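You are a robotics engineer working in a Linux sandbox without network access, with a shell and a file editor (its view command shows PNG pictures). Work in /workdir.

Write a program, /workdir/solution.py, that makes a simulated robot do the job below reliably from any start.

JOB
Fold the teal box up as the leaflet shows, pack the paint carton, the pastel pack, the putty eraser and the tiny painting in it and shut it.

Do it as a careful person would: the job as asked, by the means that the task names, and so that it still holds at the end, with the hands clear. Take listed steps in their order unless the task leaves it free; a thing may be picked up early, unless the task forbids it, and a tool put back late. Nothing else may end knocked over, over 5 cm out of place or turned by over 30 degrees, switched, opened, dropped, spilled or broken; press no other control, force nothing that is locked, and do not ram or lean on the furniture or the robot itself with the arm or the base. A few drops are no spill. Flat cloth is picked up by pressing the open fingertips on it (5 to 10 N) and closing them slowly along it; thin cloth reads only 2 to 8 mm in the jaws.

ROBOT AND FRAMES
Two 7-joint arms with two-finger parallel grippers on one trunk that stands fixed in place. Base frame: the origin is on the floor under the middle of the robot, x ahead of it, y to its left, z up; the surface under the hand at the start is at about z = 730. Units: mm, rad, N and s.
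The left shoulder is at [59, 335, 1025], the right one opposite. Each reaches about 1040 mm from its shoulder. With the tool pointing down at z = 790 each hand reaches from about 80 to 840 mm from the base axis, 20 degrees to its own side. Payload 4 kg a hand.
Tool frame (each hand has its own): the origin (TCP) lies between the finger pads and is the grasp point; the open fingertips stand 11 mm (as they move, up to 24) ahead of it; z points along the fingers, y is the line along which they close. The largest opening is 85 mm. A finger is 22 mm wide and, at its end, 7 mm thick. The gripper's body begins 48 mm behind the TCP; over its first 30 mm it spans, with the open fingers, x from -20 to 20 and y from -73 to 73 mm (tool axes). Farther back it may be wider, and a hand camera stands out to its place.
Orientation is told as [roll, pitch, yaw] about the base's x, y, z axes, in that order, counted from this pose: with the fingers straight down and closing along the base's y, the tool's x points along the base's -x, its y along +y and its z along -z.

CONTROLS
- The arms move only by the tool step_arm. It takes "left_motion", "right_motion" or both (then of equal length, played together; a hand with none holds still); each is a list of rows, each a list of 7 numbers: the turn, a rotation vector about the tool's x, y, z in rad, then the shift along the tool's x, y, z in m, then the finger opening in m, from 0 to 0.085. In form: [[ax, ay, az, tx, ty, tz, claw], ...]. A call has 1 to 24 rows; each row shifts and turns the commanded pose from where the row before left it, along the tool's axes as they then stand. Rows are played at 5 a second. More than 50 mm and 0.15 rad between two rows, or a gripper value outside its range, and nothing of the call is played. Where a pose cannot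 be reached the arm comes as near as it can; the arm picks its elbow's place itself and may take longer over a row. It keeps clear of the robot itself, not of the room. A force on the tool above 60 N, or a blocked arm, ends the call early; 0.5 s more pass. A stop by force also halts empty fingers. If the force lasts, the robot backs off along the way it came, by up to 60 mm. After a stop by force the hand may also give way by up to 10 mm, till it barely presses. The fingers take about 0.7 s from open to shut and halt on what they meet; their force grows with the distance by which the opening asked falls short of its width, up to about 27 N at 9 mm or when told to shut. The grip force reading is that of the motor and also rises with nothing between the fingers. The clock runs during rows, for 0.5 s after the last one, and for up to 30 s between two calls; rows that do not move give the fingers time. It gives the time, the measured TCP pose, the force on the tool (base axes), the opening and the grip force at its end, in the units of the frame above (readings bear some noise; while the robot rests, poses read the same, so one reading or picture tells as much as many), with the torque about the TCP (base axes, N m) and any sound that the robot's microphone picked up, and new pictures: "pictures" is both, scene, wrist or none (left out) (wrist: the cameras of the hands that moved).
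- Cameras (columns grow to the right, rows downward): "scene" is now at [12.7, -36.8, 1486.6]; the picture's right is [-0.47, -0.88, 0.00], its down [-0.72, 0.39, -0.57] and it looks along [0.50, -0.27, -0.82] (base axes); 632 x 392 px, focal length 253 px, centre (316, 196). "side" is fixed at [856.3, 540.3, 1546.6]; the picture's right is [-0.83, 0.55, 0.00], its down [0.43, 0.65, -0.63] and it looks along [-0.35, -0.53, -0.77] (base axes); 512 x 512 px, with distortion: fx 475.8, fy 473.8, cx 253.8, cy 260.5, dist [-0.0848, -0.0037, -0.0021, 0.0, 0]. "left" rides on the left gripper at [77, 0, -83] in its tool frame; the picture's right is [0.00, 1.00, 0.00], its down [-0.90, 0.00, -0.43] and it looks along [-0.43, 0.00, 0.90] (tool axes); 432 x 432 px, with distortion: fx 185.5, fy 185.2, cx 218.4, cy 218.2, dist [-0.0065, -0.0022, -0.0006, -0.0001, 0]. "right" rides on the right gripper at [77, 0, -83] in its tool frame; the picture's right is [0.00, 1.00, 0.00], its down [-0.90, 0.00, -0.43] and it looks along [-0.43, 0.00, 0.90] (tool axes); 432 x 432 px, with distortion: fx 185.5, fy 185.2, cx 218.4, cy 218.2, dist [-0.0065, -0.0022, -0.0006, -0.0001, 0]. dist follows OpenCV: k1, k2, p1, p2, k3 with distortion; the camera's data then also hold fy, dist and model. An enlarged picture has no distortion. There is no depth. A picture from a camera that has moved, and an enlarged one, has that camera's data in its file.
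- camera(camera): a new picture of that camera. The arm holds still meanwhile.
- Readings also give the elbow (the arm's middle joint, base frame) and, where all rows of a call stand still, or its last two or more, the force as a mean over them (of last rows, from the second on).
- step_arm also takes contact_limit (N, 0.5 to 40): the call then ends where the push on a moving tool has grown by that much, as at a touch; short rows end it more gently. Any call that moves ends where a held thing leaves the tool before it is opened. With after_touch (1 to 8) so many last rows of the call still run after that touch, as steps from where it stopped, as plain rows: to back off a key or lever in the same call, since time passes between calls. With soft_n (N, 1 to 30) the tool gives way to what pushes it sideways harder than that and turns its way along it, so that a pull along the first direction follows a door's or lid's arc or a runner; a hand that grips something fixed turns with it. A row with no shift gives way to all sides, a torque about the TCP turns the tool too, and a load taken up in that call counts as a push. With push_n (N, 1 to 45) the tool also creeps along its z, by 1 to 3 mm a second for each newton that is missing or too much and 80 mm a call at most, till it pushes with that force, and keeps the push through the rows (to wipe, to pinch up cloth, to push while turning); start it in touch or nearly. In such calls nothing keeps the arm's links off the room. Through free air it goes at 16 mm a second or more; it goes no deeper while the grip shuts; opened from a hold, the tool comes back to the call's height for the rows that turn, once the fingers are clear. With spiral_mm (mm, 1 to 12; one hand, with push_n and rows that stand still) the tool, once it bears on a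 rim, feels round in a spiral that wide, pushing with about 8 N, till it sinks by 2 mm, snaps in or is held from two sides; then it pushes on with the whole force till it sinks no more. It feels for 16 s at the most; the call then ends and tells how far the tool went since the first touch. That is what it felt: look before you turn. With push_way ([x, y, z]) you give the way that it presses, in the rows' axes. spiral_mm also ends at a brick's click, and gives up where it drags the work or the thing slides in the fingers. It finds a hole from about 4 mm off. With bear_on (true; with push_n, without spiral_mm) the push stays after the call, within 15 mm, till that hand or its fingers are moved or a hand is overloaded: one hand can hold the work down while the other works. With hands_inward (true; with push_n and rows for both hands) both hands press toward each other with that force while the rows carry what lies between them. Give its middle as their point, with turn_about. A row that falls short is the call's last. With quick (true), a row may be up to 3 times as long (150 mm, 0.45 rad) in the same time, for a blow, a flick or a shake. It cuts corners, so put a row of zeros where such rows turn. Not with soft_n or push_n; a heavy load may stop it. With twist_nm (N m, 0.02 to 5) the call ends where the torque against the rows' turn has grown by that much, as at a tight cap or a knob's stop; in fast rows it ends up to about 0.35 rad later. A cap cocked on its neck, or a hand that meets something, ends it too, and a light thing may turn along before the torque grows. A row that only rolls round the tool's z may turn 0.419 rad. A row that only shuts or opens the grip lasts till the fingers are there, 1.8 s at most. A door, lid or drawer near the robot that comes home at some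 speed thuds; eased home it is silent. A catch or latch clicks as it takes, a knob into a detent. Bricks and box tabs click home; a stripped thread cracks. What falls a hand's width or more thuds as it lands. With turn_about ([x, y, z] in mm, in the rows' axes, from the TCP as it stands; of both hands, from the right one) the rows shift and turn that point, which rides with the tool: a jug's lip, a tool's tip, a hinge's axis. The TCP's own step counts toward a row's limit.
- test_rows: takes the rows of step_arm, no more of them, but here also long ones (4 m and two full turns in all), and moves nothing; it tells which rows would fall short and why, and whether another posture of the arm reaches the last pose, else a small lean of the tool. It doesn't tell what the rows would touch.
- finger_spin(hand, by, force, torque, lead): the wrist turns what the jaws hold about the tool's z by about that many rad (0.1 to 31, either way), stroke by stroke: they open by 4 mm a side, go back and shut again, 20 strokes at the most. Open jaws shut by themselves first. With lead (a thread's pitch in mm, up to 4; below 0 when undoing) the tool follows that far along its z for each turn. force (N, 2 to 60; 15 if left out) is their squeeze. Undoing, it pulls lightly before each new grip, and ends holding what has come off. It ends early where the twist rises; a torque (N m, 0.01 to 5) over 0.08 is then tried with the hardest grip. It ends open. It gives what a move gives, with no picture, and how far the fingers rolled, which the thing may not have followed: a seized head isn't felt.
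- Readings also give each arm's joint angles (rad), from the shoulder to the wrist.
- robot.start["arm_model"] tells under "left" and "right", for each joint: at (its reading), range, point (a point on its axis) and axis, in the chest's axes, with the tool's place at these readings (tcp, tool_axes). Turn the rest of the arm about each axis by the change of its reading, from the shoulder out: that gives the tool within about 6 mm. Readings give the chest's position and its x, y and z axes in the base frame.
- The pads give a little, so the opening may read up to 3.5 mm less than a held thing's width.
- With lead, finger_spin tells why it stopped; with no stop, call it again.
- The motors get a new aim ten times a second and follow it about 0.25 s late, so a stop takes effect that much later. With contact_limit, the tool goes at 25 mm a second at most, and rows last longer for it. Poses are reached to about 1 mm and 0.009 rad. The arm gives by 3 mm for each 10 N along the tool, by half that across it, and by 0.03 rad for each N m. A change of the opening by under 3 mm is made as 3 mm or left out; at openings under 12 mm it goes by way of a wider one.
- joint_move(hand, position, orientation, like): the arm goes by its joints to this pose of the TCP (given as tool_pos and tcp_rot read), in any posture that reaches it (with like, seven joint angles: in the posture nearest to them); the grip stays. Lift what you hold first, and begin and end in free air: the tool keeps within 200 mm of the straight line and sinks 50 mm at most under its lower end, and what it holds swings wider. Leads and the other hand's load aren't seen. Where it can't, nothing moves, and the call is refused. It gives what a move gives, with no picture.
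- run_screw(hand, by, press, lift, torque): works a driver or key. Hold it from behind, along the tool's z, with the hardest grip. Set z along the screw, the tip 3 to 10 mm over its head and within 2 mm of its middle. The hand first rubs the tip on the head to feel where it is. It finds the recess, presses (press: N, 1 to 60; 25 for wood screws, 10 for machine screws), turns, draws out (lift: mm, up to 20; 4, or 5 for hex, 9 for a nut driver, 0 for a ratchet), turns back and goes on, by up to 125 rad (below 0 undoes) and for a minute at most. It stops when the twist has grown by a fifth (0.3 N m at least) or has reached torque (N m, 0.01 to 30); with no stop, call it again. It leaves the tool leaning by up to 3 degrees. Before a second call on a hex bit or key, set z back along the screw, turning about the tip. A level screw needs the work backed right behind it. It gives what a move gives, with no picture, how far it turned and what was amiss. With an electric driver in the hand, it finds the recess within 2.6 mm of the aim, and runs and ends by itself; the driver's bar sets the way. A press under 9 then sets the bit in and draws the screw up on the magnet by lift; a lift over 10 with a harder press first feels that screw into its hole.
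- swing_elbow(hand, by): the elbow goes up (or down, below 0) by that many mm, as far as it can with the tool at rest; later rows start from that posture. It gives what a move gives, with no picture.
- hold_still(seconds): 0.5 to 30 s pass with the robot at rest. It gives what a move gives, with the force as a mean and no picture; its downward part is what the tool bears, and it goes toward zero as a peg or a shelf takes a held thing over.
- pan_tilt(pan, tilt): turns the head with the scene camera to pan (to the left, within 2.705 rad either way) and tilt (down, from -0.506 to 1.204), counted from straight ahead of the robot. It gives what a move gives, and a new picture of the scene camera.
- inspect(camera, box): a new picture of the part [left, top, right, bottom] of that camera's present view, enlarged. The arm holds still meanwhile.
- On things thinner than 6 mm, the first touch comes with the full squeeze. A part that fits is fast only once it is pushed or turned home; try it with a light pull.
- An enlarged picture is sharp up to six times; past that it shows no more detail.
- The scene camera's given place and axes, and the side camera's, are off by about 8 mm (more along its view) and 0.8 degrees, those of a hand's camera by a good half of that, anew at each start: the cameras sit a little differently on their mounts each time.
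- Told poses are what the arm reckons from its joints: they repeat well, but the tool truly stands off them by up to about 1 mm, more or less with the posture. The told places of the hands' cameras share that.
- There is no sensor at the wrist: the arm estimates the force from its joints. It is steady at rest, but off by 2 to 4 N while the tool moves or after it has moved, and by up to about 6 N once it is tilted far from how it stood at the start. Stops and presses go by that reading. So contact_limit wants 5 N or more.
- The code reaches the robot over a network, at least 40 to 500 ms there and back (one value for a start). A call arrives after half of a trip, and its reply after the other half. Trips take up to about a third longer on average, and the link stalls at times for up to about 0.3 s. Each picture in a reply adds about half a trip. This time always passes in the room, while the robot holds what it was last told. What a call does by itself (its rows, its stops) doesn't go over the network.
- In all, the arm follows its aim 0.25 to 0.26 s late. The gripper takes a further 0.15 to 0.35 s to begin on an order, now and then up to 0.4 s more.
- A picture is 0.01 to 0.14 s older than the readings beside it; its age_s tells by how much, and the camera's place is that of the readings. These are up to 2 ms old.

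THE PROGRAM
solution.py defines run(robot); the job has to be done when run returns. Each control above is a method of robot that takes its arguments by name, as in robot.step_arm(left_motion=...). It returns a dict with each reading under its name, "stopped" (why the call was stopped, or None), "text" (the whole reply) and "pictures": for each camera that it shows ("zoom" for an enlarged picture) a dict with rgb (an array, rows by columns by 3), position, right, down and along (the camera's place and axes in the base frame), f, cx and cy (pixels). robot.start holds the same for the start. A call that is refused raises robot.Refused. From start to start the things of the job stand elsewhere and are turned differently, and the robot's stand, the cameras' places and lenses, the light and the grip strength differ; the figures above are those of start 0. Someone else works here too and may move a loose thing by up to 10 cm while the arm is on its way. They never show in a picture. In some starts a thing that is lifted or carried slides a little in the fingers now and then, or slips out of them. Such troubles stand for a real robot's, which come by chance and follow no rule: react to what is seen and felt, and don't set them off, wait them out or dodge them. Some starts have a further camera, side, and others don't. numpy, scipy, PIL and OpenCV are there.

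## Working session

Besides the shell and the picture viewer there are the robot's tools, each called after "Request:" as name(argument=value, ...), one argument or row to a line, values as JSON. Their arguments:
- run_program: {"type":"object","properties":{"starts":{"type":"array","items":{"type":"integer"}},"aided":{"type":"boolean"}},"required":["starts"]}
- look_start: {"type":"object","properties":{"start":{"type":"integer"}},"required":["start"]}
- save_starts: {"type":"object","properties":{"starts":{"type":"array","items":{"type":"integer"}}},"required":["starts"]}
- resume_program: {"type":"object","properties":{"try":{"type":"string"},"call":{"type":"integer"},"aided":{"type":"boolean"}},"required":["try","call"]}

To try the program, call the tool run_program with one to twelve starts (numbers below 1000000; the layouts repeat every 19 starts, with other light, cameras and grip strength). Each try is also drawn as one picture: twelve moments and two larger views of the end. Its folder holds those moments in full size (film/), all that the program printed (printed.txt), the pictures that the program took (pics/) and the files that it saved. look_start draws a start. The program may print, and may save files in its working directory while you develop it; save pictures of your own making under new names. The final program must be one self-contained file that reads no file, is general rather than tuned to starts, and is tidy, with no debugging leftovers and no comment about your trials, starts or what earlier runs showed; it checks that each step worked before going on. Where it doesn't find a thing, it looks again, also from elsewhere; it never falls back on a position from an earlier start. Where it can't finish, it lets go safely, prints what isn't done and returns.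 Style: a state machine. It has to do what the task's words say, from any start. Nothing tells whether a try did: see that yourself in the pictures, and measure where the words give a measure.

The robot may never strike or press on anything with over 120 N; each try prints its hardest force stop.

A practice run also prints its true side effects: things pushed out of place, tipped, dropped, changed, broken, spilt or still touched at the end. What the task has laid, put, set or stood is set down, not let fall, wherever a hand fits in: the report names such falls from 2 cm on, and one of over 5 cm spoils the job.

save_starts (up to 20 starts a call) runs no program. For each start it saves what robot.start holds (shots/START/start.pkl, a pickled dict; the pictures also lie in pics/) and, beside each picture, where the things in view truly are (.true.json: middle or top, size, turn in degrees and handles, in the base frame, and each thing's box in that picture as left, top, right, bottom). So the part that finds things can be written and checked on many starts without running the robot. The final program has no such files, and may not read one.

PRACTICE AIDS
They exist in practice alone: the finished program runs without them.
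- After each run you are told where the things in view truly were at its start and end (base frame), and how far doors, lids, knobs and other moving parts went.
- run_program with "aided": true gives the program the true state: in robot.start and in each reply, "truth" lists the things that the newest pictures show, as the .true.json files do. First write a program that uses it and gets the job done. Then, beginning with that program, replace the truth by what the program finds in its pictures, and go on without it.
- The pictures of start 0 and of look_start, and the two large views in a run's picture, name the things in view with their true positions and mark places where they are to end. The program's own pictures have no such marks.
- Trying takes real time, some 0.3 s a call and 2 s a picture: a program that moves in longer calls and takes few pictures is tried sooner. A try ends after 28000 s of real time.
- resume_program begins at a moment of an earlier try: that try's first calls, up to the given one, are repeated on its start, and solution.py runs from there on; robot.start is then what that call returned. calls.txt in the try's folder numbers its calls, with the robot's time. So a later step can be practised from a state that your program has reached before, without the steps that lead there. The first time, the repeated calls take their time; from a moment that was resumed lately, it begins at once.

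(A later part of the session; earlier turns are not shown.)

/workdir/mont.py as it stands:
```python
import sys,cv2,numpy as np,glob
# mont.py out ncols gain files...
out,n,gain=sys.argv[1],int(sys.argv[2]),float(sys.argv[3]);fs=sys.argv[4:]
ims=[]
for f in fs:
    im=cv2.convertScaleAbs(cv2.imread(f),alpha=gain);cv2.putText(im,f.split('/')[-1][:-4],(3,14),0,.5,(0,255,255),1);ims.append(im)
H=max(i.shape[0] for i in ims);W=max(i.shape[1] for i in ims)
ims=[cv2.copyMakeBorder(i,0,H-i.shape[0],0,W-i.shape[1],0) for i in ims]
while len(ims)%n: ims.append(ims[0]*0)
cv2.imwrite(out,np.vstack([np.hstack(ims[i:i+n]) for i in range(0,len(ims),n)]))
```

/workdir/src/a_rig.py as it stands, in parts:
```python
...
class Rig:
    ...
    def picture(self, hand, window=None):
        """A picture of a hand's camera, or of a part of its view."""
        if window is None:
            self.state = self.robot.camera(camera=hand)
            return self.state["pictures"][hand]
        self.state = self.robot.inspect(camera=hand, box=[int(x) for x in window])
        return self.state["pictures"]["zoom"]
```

Request:
run_program(
  starts=[20,28,30],
  aided=true,
)

```text
start 20: the program crashed; ended at 26 s after 12 calls; force stops 0; side effects: none; picture: runs/037_start20/film.png
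truly, at the start (base frame, mm): teal box middle [501.0, 121.0, 731.0], turned 147.0 degrees; paint carton middle [511.0, -327.0, 740.0], turned 153.0 degrees; teal box inside top [500.0, 120.0, 733.0], turned 147.0 degrees; pastel pack middle [509.0, -236.0, 739.0], turned -37.0 degrees; putty eraser middle [564.0, -136.0, 738.0], turned 138.0 degrees; tiny painting middle [748.0, -311.0, 738.0], turned -100.0 degrees; teal box back wall middle [444.0, 32.0, 731.0], turned to -0.0 degrees (shut 90.0, open 0.0); teal box right side middle [396.0, 189.0, 731.0], turned to 0.0 degrees (shut 90.0, open 0.0); teal box right back ear middle [339.0, 101.0, 731.0], turned to 0.0 degrees (shut 90.0, open 0.0); teal box front wall middle [559.0, 210.0, 731.0], turned to -0.0 degrees (shut 90.0, open 0.0); teal box right front ear middle [454.0, 280.0, 731.0], turned to -0.0 degrees (shut 90.0, open 0.0); teal box wall top middle [573.0, 233.0, 731.0], turned to -0.0 degrees (shut 90.0, open 0.0); teal box left side middle [607.0, 53.0, 731.0], turned to 0.0 degrees (shut 90.0, open 0.0); teal box lid middle [390.0, -52.0, 731.0], turned to -0.0 degrees (shut 90.0, open 0.0); teal box left back ear middle [550.0, -35.0, 731.0], turned to 0.0 degrees (shut 90.0, open 0.0); teal box right lid wing middle [291.0, 8.0, 731.0], turned to 0.0 degrees (shut 90.0, open 0.0)
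truly, at the end (base frame, mm): teal box middle [501.0, 121.0, 731.0], turned 147.0 degrees; paint carton middle [511.0, -327.0, 740.0], turned 153.0 degrees; teal box inside top [500.0, 120.0, 733.0], turned 147.0 degrees; pastel pack middle [509.0, -236.0, 739.0], turned -37.0 degrees; putty eraser middle [564.0, -136.0, 738.0], turned 138.0 degrees; tiny painting middle [748.0, -311.0, 738.0], turned -100.0 degrees; teal box left side middle [607.0, 53.0, 731.0], turned to 0.0 degrees (shut 90.0, open 0.0); teal box back wall middle [444.0, 32.0, 731.0], turned to -0.0 degrees (shut 90.0, open 0.0); teal box left back ear middle [550.0, -35.0, 731.0], turned to 0.0 degrees (shut 90.0, open 0.0); teal box front wall middle [559.0, 210.0, 731.0], turned to -0.0 degrees (shut 90.0, open 0.0); teal box left front ear middle [665.0, 144.0, 731.0], turned to -0.0 degrees (shut 90.0, open 0.0); teal box wall top middle [573.0, 233.0, 731.0], turned to -0.0 degrees (shut 90.0, open 0.0); teal box right side middle [396.0, 189.0, 731.0], turned to 0.0 degrees (shut 90.0, open 0.0); teal box lid middle [390.0, -52.0, 731.0], turned to -0.0 degrees (shut 90.0, open 0.0); teal box left lid wing middle [485.0, -117.0, 731.0], turned to 0.0 degrees (shut 90.0, open 0.0); teal box inner wall middle [588.0, 256.0, 731.0], turned to -0.0 degrees (shut 90.0, open 0.0)
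truly, parts that move: teal box back wall turns from 90 (shut) to 0 (open) degrees: -0 at the start, -0 to -0 on the way, -0 at the end; teal box right side turns from 90 (shut) to 0 (open) degrees: 0 at the start, 0 to 0 on the way, 0 at the end; teal box right back ear turns from 90 (shut) to 0 (open) degrees: 0 at the start, 0 to 0 on the way, 0 at the end; teal box front wall turns from 90 (shut) to 0 (open) degrees: -0 at the start, -0 to -0 on the way, -0 at the end; teal box right front ear turns from 90 (shut) to 0 (open) degrees: -0 at the start, -0 to -0 on the way, -0 at the end; teal box wall top turns from 90 (shut) to 0 (open) degrees: -0 at the start, -0 to -0 on the way, -0 at the end; teal box left side turns from 90 (shut) to 0 (open) degrees: 0 at the start, 0 to 0 on the way, 0 at the end; teal box lid turns from 90 (shut) to 0 (open) degrees: -0 at the start, -0 to -0 on the way, -0 at the end
left 6.1 [-0.147, 0.312, -0.532, 1.421, 0.154, 1.45, 1.187] [183.9, 355.0, 1426.1] None
right 10.8 [0.714, 0.295, 0.852, 1.489, -0.222, 1.461, -1.436] [161.0, -252.9, 1426.0] None
Traceback (most recent call last):
  File "solution.py", line 249, in run
    g.travel(L,Pose(vec(*c[:2],z)-down(yaw)[:,0]*65,down(yaw),85),1040);g.picture(L)
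    ~~~~~~~~^^^^^^^^^^^^^^^^^^^^^^^^^^^^^^^^^^^^^^^^^^^^^^^^^^^^^^^^^^^
  File "solution.py", line 211, in travel
    self.sync(hand)
    ~~~~~~~~~^^^^^^
  File "solution.py", line 141, in sync
    self.aim[hand] = self.pose(hand)._replace(width=self.aim[hand].width)
                     ~~~~~~~~~^^^^^^
  File "solution.py", line 132, in pose
    axes = Rotation.from_euler("xyz", self.state[hand + "_tcp_rot"]).as_matrix() @ down(0)
                                      ~~~~~~~~~~^^^^^^^^^^^^^^^^^^^
KeyError: 'left_tcp_rot'

start 28: the program crashed; ended at 23 s after 12 calls; force stops 0; side effects: none; picture: runs/037_start28/film.png
truly, at the start (base frame, mm): teal box middle [457.0, 26.0, 731.0], turned 13.0 degrees; paint carton middle [376.0, -256.0, 740.0], turned -92.0 degrees; teal box inside top [457.0, 28.0, 733.0], turned 13.0 degrees; pastel pack middle [467.0, -280.0, 739.0], turned 160.0 degrees; putty eraser middle [623.0, -182.0, 738.0], turned -119.0 degrees; tiny painting middle [544.0, -397.0, 738.0], turned -23.0 degrees; teal box left side middle [335.0, -3.0, 731.0], turned to 0.0 degrees (shut 90.0, open 0.0); teal box left back ear middle [311.0, 100.0, 731.0], turned to 0.0 degrees (shut 90.0, open 0.0); teal box left front ear middle [360.0, -107.0, 731.0], turned to -0.0 degrees (shut 90.0, open 0.0); teal box back wall middle [433.0, 129.0, 731.0], turned to -0.0 degrees (shut 90.0, open 0.0); teal box front wall middle [482.0, -76.0, 731.0], turned to -0.0 degrees (shut 90.0, open 0.0); teal box wall top middle [488.0, -103.0, 731.0], turned to -0.0 degrees (shut 90.0, open 0.0); teal box inner wall middle [494.0, -129.0, 731.0], turned to -0.0 degrees (shut 90.0, open 0.0); teal box left lid wing middle [296.0, 203.0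, 731.0], turned to 0.0 degrees (shut 90.0, open 0.0); teal box right side middle [579.0, 56.0, 731.0], turned to 0.0 degrees (shut 90.0, open 0.0); teal box lid middle [409.0, 227.0, 731.0], turned to -0.0 degrees (shut 90.0, open 0.0)
truly, at the end (base frame, mm): teal box middle [457.0, 26.0, 731.0], turned 13.0 degrees; paint carton middle [376.0, -256.0, 740.0], turned -92.0 degrees; teal box inside top [457.0, 28.0, 733.0], turned 13.0 degrees; pastel pack middle [467.0, -280.0, 739.0], turned 160.0 degrees; putty eraser middle [623.0, -182.0, 738.0], turned -119.0 degrees; tiny painting middle [544.0, -397.0, 738.0], turned -23.0 degrees; teal box right side middle [579.0, 56.0, 731.0], turned to 0.0 degrees (shut 90.0, open 0.0); teal box right back ear middle [555.0, 158.0, 731.0], turned to 0.0 degrees (shut 90.0, open 0.0); teal box back wall middle [433.0, 129.0, 731.0], turned to -0.0 degrees (shut 90.0, open 0.0); teal box front wall middle [482.0, -76.0, 731.0], turned to -0.0 degrees (shut 90.0, open 0.0); teal box right front ear middle [604.0, -49.0, 731.0], turned to -0.0 degrees (shut 90.0, open 0.0); teal box right lid wing middle [521.0, 257.0, 731.0], turned to 0.0 degrees (shut 90.0, open 0.0); teal box lid middle [409.0, 227.0, 731.0], turned to -0.0 degrees (shut 90.0, open 0.0); teal box wall top middle [488.0, -103.0, 731.0], turned to -0.0 degrees (shut 90.0, open 0.0); teal box left side middle [335.0, -3.0, 731.0], turned to 0.0 degrees (shut 90.0, open 0.0); teal box left back ear middle [311.0, 100.0, 731.0], turned to 0.0 degrees (shut 90.0, open 0.0)
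truly, parts that move: teal box left side turns from 90 (shut) to 0 (open) degrees: 0 at the start, 0 to 0 on the way, 0 at the end; teal box left back ear turns from 90 (shut) to 0 (open) degrees: 0 at the start, 0 to 0 on the way, 0 at the end; teal box left front ear turns from 90 (shut) to 0 (open) degrees: -0 at the start, -0 to -0 on the way, -0 at the end; teal box back wall turns from 90 (shut) to 0 (open) degrees: -0 at the start, -0 to -0 on the way, -0 at the end; teal box front wall turns from 90 (shut) to 0 (open) degrees: -0 at the start, -0 to -0 on the way, -0 at the end; teal box wall top turns from 90 (shut) to 0 (open) degrees: -0 at the start, -0 to -0 on the way, -0 at the end; teal box inner wall turns from 90 (shut) to 0 (open) degrees: -0 at the start, -0 to -0 on the way, -0 at the end; teal box left lid wing turns from 90 (shut) to 0 (open) degrees: 0 at the start, 0 to 0 on the way, 0 at the end
left 5.6 [-0.14, 0.312, -0.531, 1.421, 0.157, 1.452, 1.182] [183.9, 354.0, 1426.0] None
right 10.0 [0.705, 0.288, 0.831, 1.491, -0.209, 1.456, -1.44] [159.0, -255.0, 1427.0] None
Traceback (most recent call last):
  File "solution.py", line 249, in run
    g.travel(L,Pose(vec(*c[:2],z)-down(yaw)[:,0]*65,down(yaw),85),1040);g.picture(L)
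    ~~~~~~~~^^^^^^^^^^^^^^^^^^^^^^^^^^^^^^^^^^^^^^^^^^^^^^^^^^^^^^^^^^^
  File "solution.py", line 211, in travel
    self.sync(hand)
    ~~~~~~~~~^^^^^^
  File "solution.py", line 141, in sync
    self.aim[hand] = self.pose(hand)._replace(width=self.aim[hand].width)
                     ~~~~~~~~~^^^^^^
  File "solution.py", line 132, in pose
    axes = Rotation.from_euler("xyz", self.state[hand + "_tcp_rot"]).as_matrix() @ down(0)
                                      ~~~~~~~~~~^^^^^^^^^^^^^^^^^^^
KeyError: 'left_tcp_rot'

start 30: the program crashed; ended at 27 s after 12 calls; force stops 0; side effects: none; picture: runs/037_start30/film.png
truly, at the start (base frame, mm): teal box middle [397.0, 15.0, 731.0], turned -2.0 degrees; paint carton middle [353.0, -354.0, 740.0], turned -177.0 degrees; teal box inside top [397.0, 16.0, 733.0], turned -2.0 degrees; pastel pack middle [300.0, -237.0, 739.0], turned 62.0 degrees; putty eraser middle [406.0, -223.0, 738.0], turned -170.0 degrees; tiny painting middle [624.0, -405.0, 738.0], turned 60.0 degrees; teal box front wall middle [393.0, -91.0, 731.0], turned to -0.0 degrees (shut 90.0, open 0.0); teal box wall top middle [392.0, -118.0, 731.0], turned to -0.0 degrees (shut 90.0, open 0.0); teal box left side middle [271.0, 19.0, 731.0], turned to 0.0 degrees (shut 90.0, open 0.0); teal box inner wall middle [391.0, -145.0, 731.0], turned to -0.0 degrees (shut 90.0, open 0.0); teal box left front ear middle [267.0, -88.0, 731.0], turned to -0.0 degrees (shut 90.0, open 0.0); teal box back wall middle [401.0, 120.0, 731.0], turned to -0.0 degrees (shut 90.0, open 0.0); teal box right side middle [523.0, 10.0, 731.0], turned to 0.0 degrees (shut 90.0, open 0.0); teal box right front ear middle [518.0, -97.0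, 731.0], turned to -0.0 degrees (shut 90.0, open 0.0); teal box left back ear middle [276.0, 125.0, 731.0], turned to 0.0 degrees (shut 90.0, open 0.0); teal box right back ear middle [526.0, 115.0, 731.0], turned to 0.0 degrees (shut 90.0, open 0.0)
truly, at the end (base frame, mm): teal box middle [397.0, 15.0, 731.0], turned -2.0 degrees; paint carton middle [353.0, -354.0, 740.0], turned -177.0 degrees; teal box inside top [397.0, 16.0, 733.0], turned -2.0 degrees; pastel pack middle [300.0, -237.0, 739.0], turned 62.0 degrees; putty eraser middle [406.0, -223.0, 738.0], turned -170.0 degrees; tiny painting middle [624.0, -405.0, 738.0], turned 60.0 degrees; teal box right back ear middle [526.0, 115.0, 731.0], turned to 0.0 degrees (shut 90.0, open 0.0); teal box back wall middle [401.0, 120.0, 731.0], turned to -0.0 degrees (shut 90.0, open 0.0); teal box right side middle [523.0, 10.0, 731.0], turned to 0.0 degrees (shut 90.0, open 0.0); teal box right lid wing middle [520.0, 220.0, 731.0], turned to 0.0 degrees (shut 90.0, open 0.0); teal box lid middle [405.0, 221.0, 731.0], turned to 0.0 degrees (shut 90.0, open 0.0); teal box front wall middle [393.0, -91.0, 731.0], turned to -0.0 degrees (shut 90.0, open 0.0); teal box right front ear middle [518.0, -97.0, 731.0], turned to -0.0 degrees (shut 90.0, open 0.0); box leaflet middle [679.0, -93.0, 863.0], turned -94.0 degrees; teal box left back ear middle [276.0, 125.0, 731.0], turned to 0.0 degrees (shut 90.0, open 0.0); teal box left side middle [271.0, 19.0, 731.0], turned to 0.0 degrees (shut 90.0, open 0.0)
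truly, parts that move: teal box front wall turns from 90 (shut) to 0 (open) degrees: -0 at the start, -0 to -0 on the way, -0 at the end; teal box wall top turns from 90 (shut) to 0 (open) degrees: -0 at the start, -0 to -0 on the way, -0 at the end; teal box left side turns from 90 (shut) to 0 (open) degrees: 0 at the start, 0 to 0 on the way, 0 at the end; teal box inner wall turns from 90 (shut) to 0 (open) degrees: -0 at the start, -0 to -0 on the way, -0 at the end; teal box left front ear turns from 90 (shut) to 0 (open) degrees: -0 at the start, -0 to -0 on the way, -0 at the end; teal box back wall turns from 90 (shut) to 0 (open) degrees: -0 at the start, -0 to -0 on the way, -0 at the end; teal box right side turns from 90 (shut) to 0 (open) degrees: 0 at the start, 0 to 0 on the way, 0 at the end; teal box right front ear turns from 90 (shut) to 0 (open) degrees: -0 at the start, -0 to -0 on the way, -0 at the end
left 5.5 [-0.148, 0.311, -0.536, 1.424, 0.154, 1.449, 1.19] [182.9, 355.3, 1426.9] None
right 12.5 [0.7, 0.291, 0.831, 1.487, -0.216, 1.461, -1.438] [160.9, -255.2, 1426.0] None
Traceback (most recent call last):
  File "solution.py", line 249, in run
    g.travel(L,Pose(vec(*c[:2],z)-down(yaw)[:,0]*65,down(yaw),85),1040);g.picture(L)
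    ~~~~~~~~^^^^^^^^^^^^^^^^^^^^^^^^^^^^^^^^^^^^^^^^^^^^^^^^^^^^^^^^^^^
  File "solution.py", line 211, in travel
    self.sync(hand)
    ~~~~~~~~~^^^^^^
  File "solution.py", line 141, in sync
    self.aim[hand] = self.pose(hand)._replace(width=self.aim[hand].width)
                     ~~~~~~~~~^^^^^^
  File "solution.py", line 132, in pose
    axes = Rotation.from_euler("xyz", self.state[hand + "_tcp_rot"]).as_matrix() @ down(0)
                                      ~~~~~~~~~~^^^^^^^^^^^^^^^^^^^
KeyError: 'left_tcp_rot'
```

```bash
cd /workdir; python3 - <<'E'
s=open('src/a_rig.py').read()
a=s.index('        if window is None:')
s=s[:a]+'''        if window is None:
            return self.robot.camera(camera=hand)["pictures"][hand]
        return self.robot.inspect(camera=hand, box=[int(x) for x in window])["pictures"]["zoom"]

'''
open('src/a_rig.py','w').write(s)
E
cat src/a_rig.py dev/x1.py > solution.py
```

```text
(no output)
```

Request:
run_program(
  starts=[20,30,31],
  aided=true,
)

```text
start 20: the program ran to its end; ended at 75 s after 33 calls; force stops 0; side effects: none; picture: runs/038_start20/film.png
truly, at the start (base frame, mm): teal box middle [501.0, 121.0, 731.0], turned 147.0 degrees; paint carton middle [511.0, -327.0, 740.0], turned 153.0 degrees; teal box inside top [500.0, 120.0, 733.0], turned 147.0 degrees; pastel pack middle [509.0, -236.0, 739.0], turned -37.0 degrees; putty eraser middle [564.0, -136.0, 738.0], turned 138.0 degrees; tiny painting middle [748.0, -311.0, 738.0], turned -100.0 degrees; teal box back wall middle [444.0, 32.0, 731.0], turned to -0.0 degrees (shut 90.0, open 0.0); teal box right side middle [396.0, 189.0, 731.0], turned to 0.0 degrees (shut 90.0, open 0.0); teal box right back ear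 middle [339.0, 101.0, 731.0], turned to 0.0 degrees (shut 90.0, open 0.0); teal box front wall middle [559.0, 210.0, 731.0], turned to -0.0 degrees (shut 90.0, open 0.0); teal box right front ear middle [454.0, 280.0, 731.0], turned to -0.0 degrees (shut 90.0, open 0.0); teal box wall top middle [573.0, 233.0, 731.0], turned to -0.0 degrees (shut 90.0, open 0.0); teal box left side middle [607.0, 53.0, 731.0], turned to 0.0 degrees (shut 90.0, open 0.0); teal box lid middle [390.0, -52.0, 731.0], turned to -0.0 degrees (shut 90.0, open 0.0); teal box left back ear middle [550.0, -35.0, 731.0], turned to 0.0 degrees (shut 90.0, open 0.0); teal box right lid wing middle [291.0, 8.0, 731.0], turned to 0.0 degrees (shut 90.0, open 0.0)
truly, at the end (base frame, mm): teal box middle [501.0, 121.0, 731.0], turned 147.0 degrees; paint carton middle [511.0, -327.0, 740.0], turned 153.0 degrees; teal box inside top [500.0, 120.0, 733.0], turned 147.0 degrees; pastel pack middle [509.0, -236.0, 739.0], turned -37.0 degrees; putty eraser middle [564.0, -136.0, 738.0], turned 138.0 degrees; tiny painting middle [748.0, -311.0, 738.0], turned -100.0 degrees; teal box left lid wing middle [485.0, -117.0, 731.0], turned to 0.0 degrees (shut 90.0, open 0.0); teal box left back ear middle [550.0, -35.0, 731.0], turned to 0.0 degrees (shut 90.0, open 0.0); teal box lid middle [390.0, -52.0, 731.0], turned to -0.0 degrees (shut 90.0, open 0.0); teal box left side middle [607.0, 53.0, 731.0], turned to 0.0 degrees (shut 90.0, open 0.0); teal box back wall middle [444.0, 32.0, 731.0], turned to -0.0 degrees (shut 90.0, open 0.0); teal box lid flap middle [338.0, -133.0, 731.0], turned to 0.0 degrees (shut 90.0, open 0.0); teal box left front ear middle [665.0, 144.0, 731.0], turned to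 -0.0 degrees (shut 90.0, open 0.0); teal box right lid wing middle [291.0, 8.0, 731.0], turned to 0.0 degrees (shut 90.0, open 0.0); box leaflet middle [844.0, 47.0, 863.0], turned -92.0 degrees; teal box right back ear middle [339.0, 101.0, 731.0], turned to 0.0 degrees (shut 90.0, open 0.0)
truly, parts that move: teal box back wall turns from 90 (shut) to 0 (open) degrees: -0 at the start, -0 to -0 on the way, -0 at the end; teal box right side turns from 90 (shut) to 0 (open) degrees: 0 at the start, 0 to 0 on the way, 0 at the end; teal box right back ear turns from 90 (shut) to 0 (open) degrees: 0 at the start, 0 to 0 on the way, 0 at the end; teal box front wall turns from 90 (shut) to 0 (open) degrees: -0 at the start, -0 to -0 on the way, -0 at the end; teal box right front ear turns from 90 (shut) to 0 (open) degrees: -0 at the start, -0 to -0 on the way, -0 at the end; teal box wall top turns from 90 (shut) to 0 (open) degrees: -0 at the start, -0 to -0 on the way, -0 at the end; teal box left side turns from 90 (shut) to 0 (open) degrees: 0 at the start, 0 to 0 on the way, 0 at the end; teal box lid turns from 90 (shut) to 0 (open) degrees: -0 at the start, -0 to -0 on the way, -0 at the end
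left 6.1 [-0.136, 0.309, -0.518, 1.422, 0.148, 1.449, 1.194] [182.9, 353.0, 1427.1] None
right 10.8 [0.726, 0.295, 0.862, 1.491, -0.22, 1.459, -1.431] [160.1, -251.1, 1425.9] None
74.0

start 30: the program ran to its end; ended at 79 s after 35 calls; force stops 0; side effects: none; picture: runs/038_start30/film.png
truly, at the start (base frame, mm): teal box middle [397.0, 15.0, 731.0], turned -2.0 degrees; paint carton middle [353.0, -354.0, 740.0], turned -177.0 degrees; teal box inside top [397.0, 16.0, 733.0], turned -2.0 degrees; pastel pack middle [300.0, -237.0, 739.0], turned 62.0 degrees; putty eraser middle [406.0, -223.0, 738.0], turned -170.0 degrees; tiny painting middle [624.0, -405.0, 738.0], turned 60.0 degrees; teal box front wall middle [393.0, -91.0, 731.0], turned to -0.0 degrees (shut 90.0, open 0.0); teal box wall top middle [392.0, -118.0, 731.0], turned to -0.0 degrees (shut 90.0, open 0.0); teal box left side middle [271.0, 19.0, 731.0], turned to 0.0 degrees (shut 90.0, open 0.0); teal box inner wall middle [391.0, -145.0, 731.0], turned to -0.0 degrees (shut 90.0, open 0.0); teal box left front ear middle [267.0, -88.0, 731.0], turned to -0.0 degrees (shut 90.0, open 0.0); teal box back wall middle [401.0, 120.0, 731.0], turned to -0.0 degrees (shut 90.0, open 0.0); teal box right side middle [523.0, 10.0, 731.0], turned to 0.0 degrees (shut 90.0, open 0.0); teal box right front ear middle [518.0, -97.0, 731.0], turned to -0.0 degrees (shut 90.0, open 0.0); teal box left back ear middle [276.0, 125.0, 731.0], turned to 0.0 degrees (shut 90.0, open 0.0); teal box right back ear middle [526.0, 115.0, 731.0], turned to 0.0 degrees (shut 90.0, open 0.0)
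truly, at the end (base frame, mm): teal box middle [397.0, 15.0, 731.0], turned -2.0 degrees; paint carton middle [353.0, -354.0, 740.0], turned -177.0 degrees; teal box inside top [397.0, 16.0, 733.0], turned -2.0 degrees; pastel pack middle [300.0, -237.0, 739.0], turned 62.0 degrees; putty eraser middle [406.0, -223.0, 738.0], turned -170.0 degrees; tiny painting middle [624.0, -405.0, 738.0], turned 60.0 degrees; box leaflet middle [679.0, -93.0, 863.0], turned -94.0 degrees; teal box lid flap middle [408.0, 317.0, 731.0], turned to 0.0 degrees (shut 90.0, open 0.0); teal box right front ear middle [518.0, -97.0, 731.0], turned to -0.0 degrees (shut 90.0, open 0.0); teal box inner wall middle [391.0, -145.0, 731.0], turned to -0.0 degrees (shut 90.0, open 0.0); teal box lid middle [405.0, 221.0, 731.0], turned to 0.0 degrees (shut 90.0, open 0.0); teal box right lid wing middle [520.0, 220.0, 731.0], turned to 0.0 degrees (shut 90.0, open 0.0); teal box wall top middle [392.0, -118.0, 731.0], turned to -0.0 degrees (shut 90.0, open 0.0); teal box left lid wing middle [290.0, 228.0, 731.0], turned to 0.0 degrees (shut 90.0, open 0.0); teal box front wall middle [393.0, -91.0, 731.0], turned to -0.0 degrees (shut 90.0, open 0.0); teal box back wall middle [401.0, 120.0, 731.0], turned to -0.0 degrees (shut 90.0, open 0.0)
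truly, parts that move: teal box front wall turns from 90 (shut) to 0 (open) degrees: -0 at the start, -0 to -0 on the way, -0 at the end; teal box wall top turns from 90 (shut) to 0 (open) degrees: -0 at the start, -0 to -0 on the way, -0 at the end; teal box left side turns from 90 (shut) to 0 (open) degrees: 0 at the start, 0 to 0 on the way, 0 at the end; teal box inner wall turns from 90 (shut) to 0 (open) degrees: -0 at the start, -0 to -0 on the way, -0 at the end; teal box left front ear turns from 90 (shut) to 0 (open) degrees: -0 at the start, -0 to -0 on the way, -0 at the end; teal box back wall turns from 90 (shut) to 0 (open) degrees: -0 at the start, -0 to -0 on the way, -0 at the end; teal box right side turns from 90 (shut) to 0 (open) degrees: 0 at the start, 0 to 0 on the way, 0 at the end; teal box right front ear turns from 90 (shut) to 0 (open) degrees: -0 at the start, -0 to -0 on the way, -0 at the end
left 5.5 [-0.148, 0.311, -0.536, 1.424, 0.154, 1.449, 1.19] [182.9, 355.3, 1426.9] None
right 12.5 [0.7, 0.291, 0.831, 1.487, -0.216, 1.461, -1.438] [160.9, -255.2, 1426.0] None
78.4

start 31: the program ran to its end; ended at 67 s after 35 calls; force stops 0; side effects: none; picture: runs/038_start31/film.png
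truly, at the start (base frame, mm): teal box middle [488.0, 54.0, 731.0], turned 36.0 degrees; paint carton middle [444.0, -352.0, 740.0], turned 66.0 degrees; teal box inside top [487.0, 56.0, 733.0], turned 36.0 degrees; pastel pack middle [637.0, -286.0, 739.0], turned -89.0 degrees; putty eraser middle [371.0, -162.0, 738.0], turned 95.0 degrees; tiny painting middle [467.0, -244.0, 738.0], turned -116.0 degrees; teal box right side middle [589.0, 129.0, 731.0], turned to 0.0 degrees (shut 90.0, open 0.0); teal box front wall middle [551.0, -31.0, 731.0], turned to -0.0 degrees (shut 90.0, open 0.0); teal box right front ear middle [653.0, 43.0, 731.0], turned to -0.0 degrees (shut 90.0, open 0.0); teal box wall top middle [567.0, -53.0, 731.0], turned to -0.0 degrees (shut 90.0, open 0.0); teal box back wall middle [425.0, 139.0, 731.0], turned to -0.0 degrees (shut 90.0, open 0.0); teal box right back ear middle [526.0, 214.0, 731.0], turned to 0.0 degrees (shut 90.0, open 0.0); teal box inner wall middle [583.0, -74.0, 731.0], turned to -0.0 degrees (shut 90.0, open 0.0); teal box left front ear middle [451.0, -107.0, 731.0], turned to -0.0 degrees (shut 90.0, open 0.0); box leaflet middle [826.0, 63.0, 863.0], turned -103.0 degrees; teal box left side middle [387.0, -20.0, 731.0], turned to 0.0 degrees (shut 90.0, open 0.0)
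truly, at the end (base frame, mm): teal box middle [488.0, 54.0, 731.0], turned 36.0 degrees; paint carton middle [444.0, -352.0, 740.0], turned 66.0 degrees; teal box inside top [487.0, 56.0, 733.0], turned 36.0 degrees; pastel pack middle [637.0, -286.0, 739.0], turned -89.0 degrees; putty eraser middle [371.0, -162.0, 738.0], turned 95.0 degrees; tiny painting middle [467.0, -244.0, 738.0], turned -116.0 degrees; teal box left front ear middle [451.0, -107.0, 731.0], turned to -0.0 degrees (shut 90.0, open 0.0); teal box inner wall middle [583.0, -74.0, 731.0], turned to -0.0 degrees (shut 90.0, open 0.0); teal box wall top middle [567.0, -53.0, 731.0], turned to -0.0 degrees (shut 90.0, open 0.0); teal box front wall middle [551.0, -31.0, 731.0], turned to -0.0 degrees (shut 90.0, open 0.0); teal box left side middle [387.0, -20.0, 731.0], turned to 0.0 degrees (shut 90.0, open 0.0); teal box right lid wing middle [456.0, 291.0, 731.0], turned to 0.0 degrees (shut 90.0, open 0.0); teal box left back ear middle [324.0, 65.0, 731.0], turned to 0.0 degrees (shut 90.0, open 0.0); teal box right front ear middle [653.0, 43.0, 731.0], turned to -0.0 degrees (shut 90.0, open 0.0); teal box lid flap middle [308.0, 298.0, 731.0], turned to 0.0 degrees (shut 90.0, open 0.0); teal box lid middle [365.0, 220.0, 731.0], turned to -0.0 degrees (shut 90.0, open 0.0)
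truly, parts that move: teal box right side turns from 90 (shut) to 0 (open) degrees: 0 at the start, 0 to 0 on the way, 0 at the end; teal box front wall turns from 90 (shut) to 0 (open) degrees: -0 at the start, -0 to -0 on the way, -0 at the end; teal box right front ear turns from 90 (shut) to 0 (open) degrees: -0 at the start, -0 to -0 on the way, -0 at the end; teal box wall top turns from 90 (shut) to 0 (open) degrees: -0 at the start, -0 to -0 on the way, -0 at the end; teal box back wall turns from 90 (shut) to 0 (open) degrees: -0 at the start, -0 to -0 on the way, -0 at the end; teal box right back ear turns from 90 (shut) to 0 (open) degrees: 0 at the start, 0 to 0 on the way, 0 at the end; teal box inner wall turns from 90 (shut) to 0 (open) degrees: -0 at the start, -0 to -0 on the way, -0 at the end; teal box left front ear turns from 90 (shut) to 0 (open) degrees: -0 at the start, -0 to -0 on the way, -0 at the end
left 5.8 [-0.129, 0.304, -0.506, 1.428, 0.147, 1.445, 1.196] [181.0, 352.1, 1426.8] None
right 10.5 [0.709, 0.288, 0.84, 1.492, -0.215, 1.454, -1.44] [159.1, -255.0, 1427.1] None
67.1
```

```bash
cd /workdir; ls runs/038_start31/pics/*.png | tr '\n' ' '; python3 mont.py pics/m.png 4 1.2 $(ls runs/038_start31/pics/*.png | grep -v 000_)
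```

```text
runs/038_start31/pics/000_left.png runs/038_start31/pics/000_right.png runs/038_start31/pics/000_scene.png runs/038_start31/pics/000_side.png runs/038_start31/pics/007_left.png runs/038_start31/pics/008_right.png runs/038_start31/pics/010_left.png runs/038_start31/pics/011_right.png runs/038_start31/pics/015_left.png runs/038_start31/pics/019_left.png runs/038_start31/pics/022_left.png runs/038_start31/pics/026_right.png runs/038_start31/pics/028_right.png runs/038_start31/pics/032_right.png runs/038_start31/pics/033_zoom.png runs/038_start31/pics/037_right.png runs/038_start31/pics/040_right.png runs/038_start31/pics/042_right.png runs/038_start31/pics/045_right.png 
```

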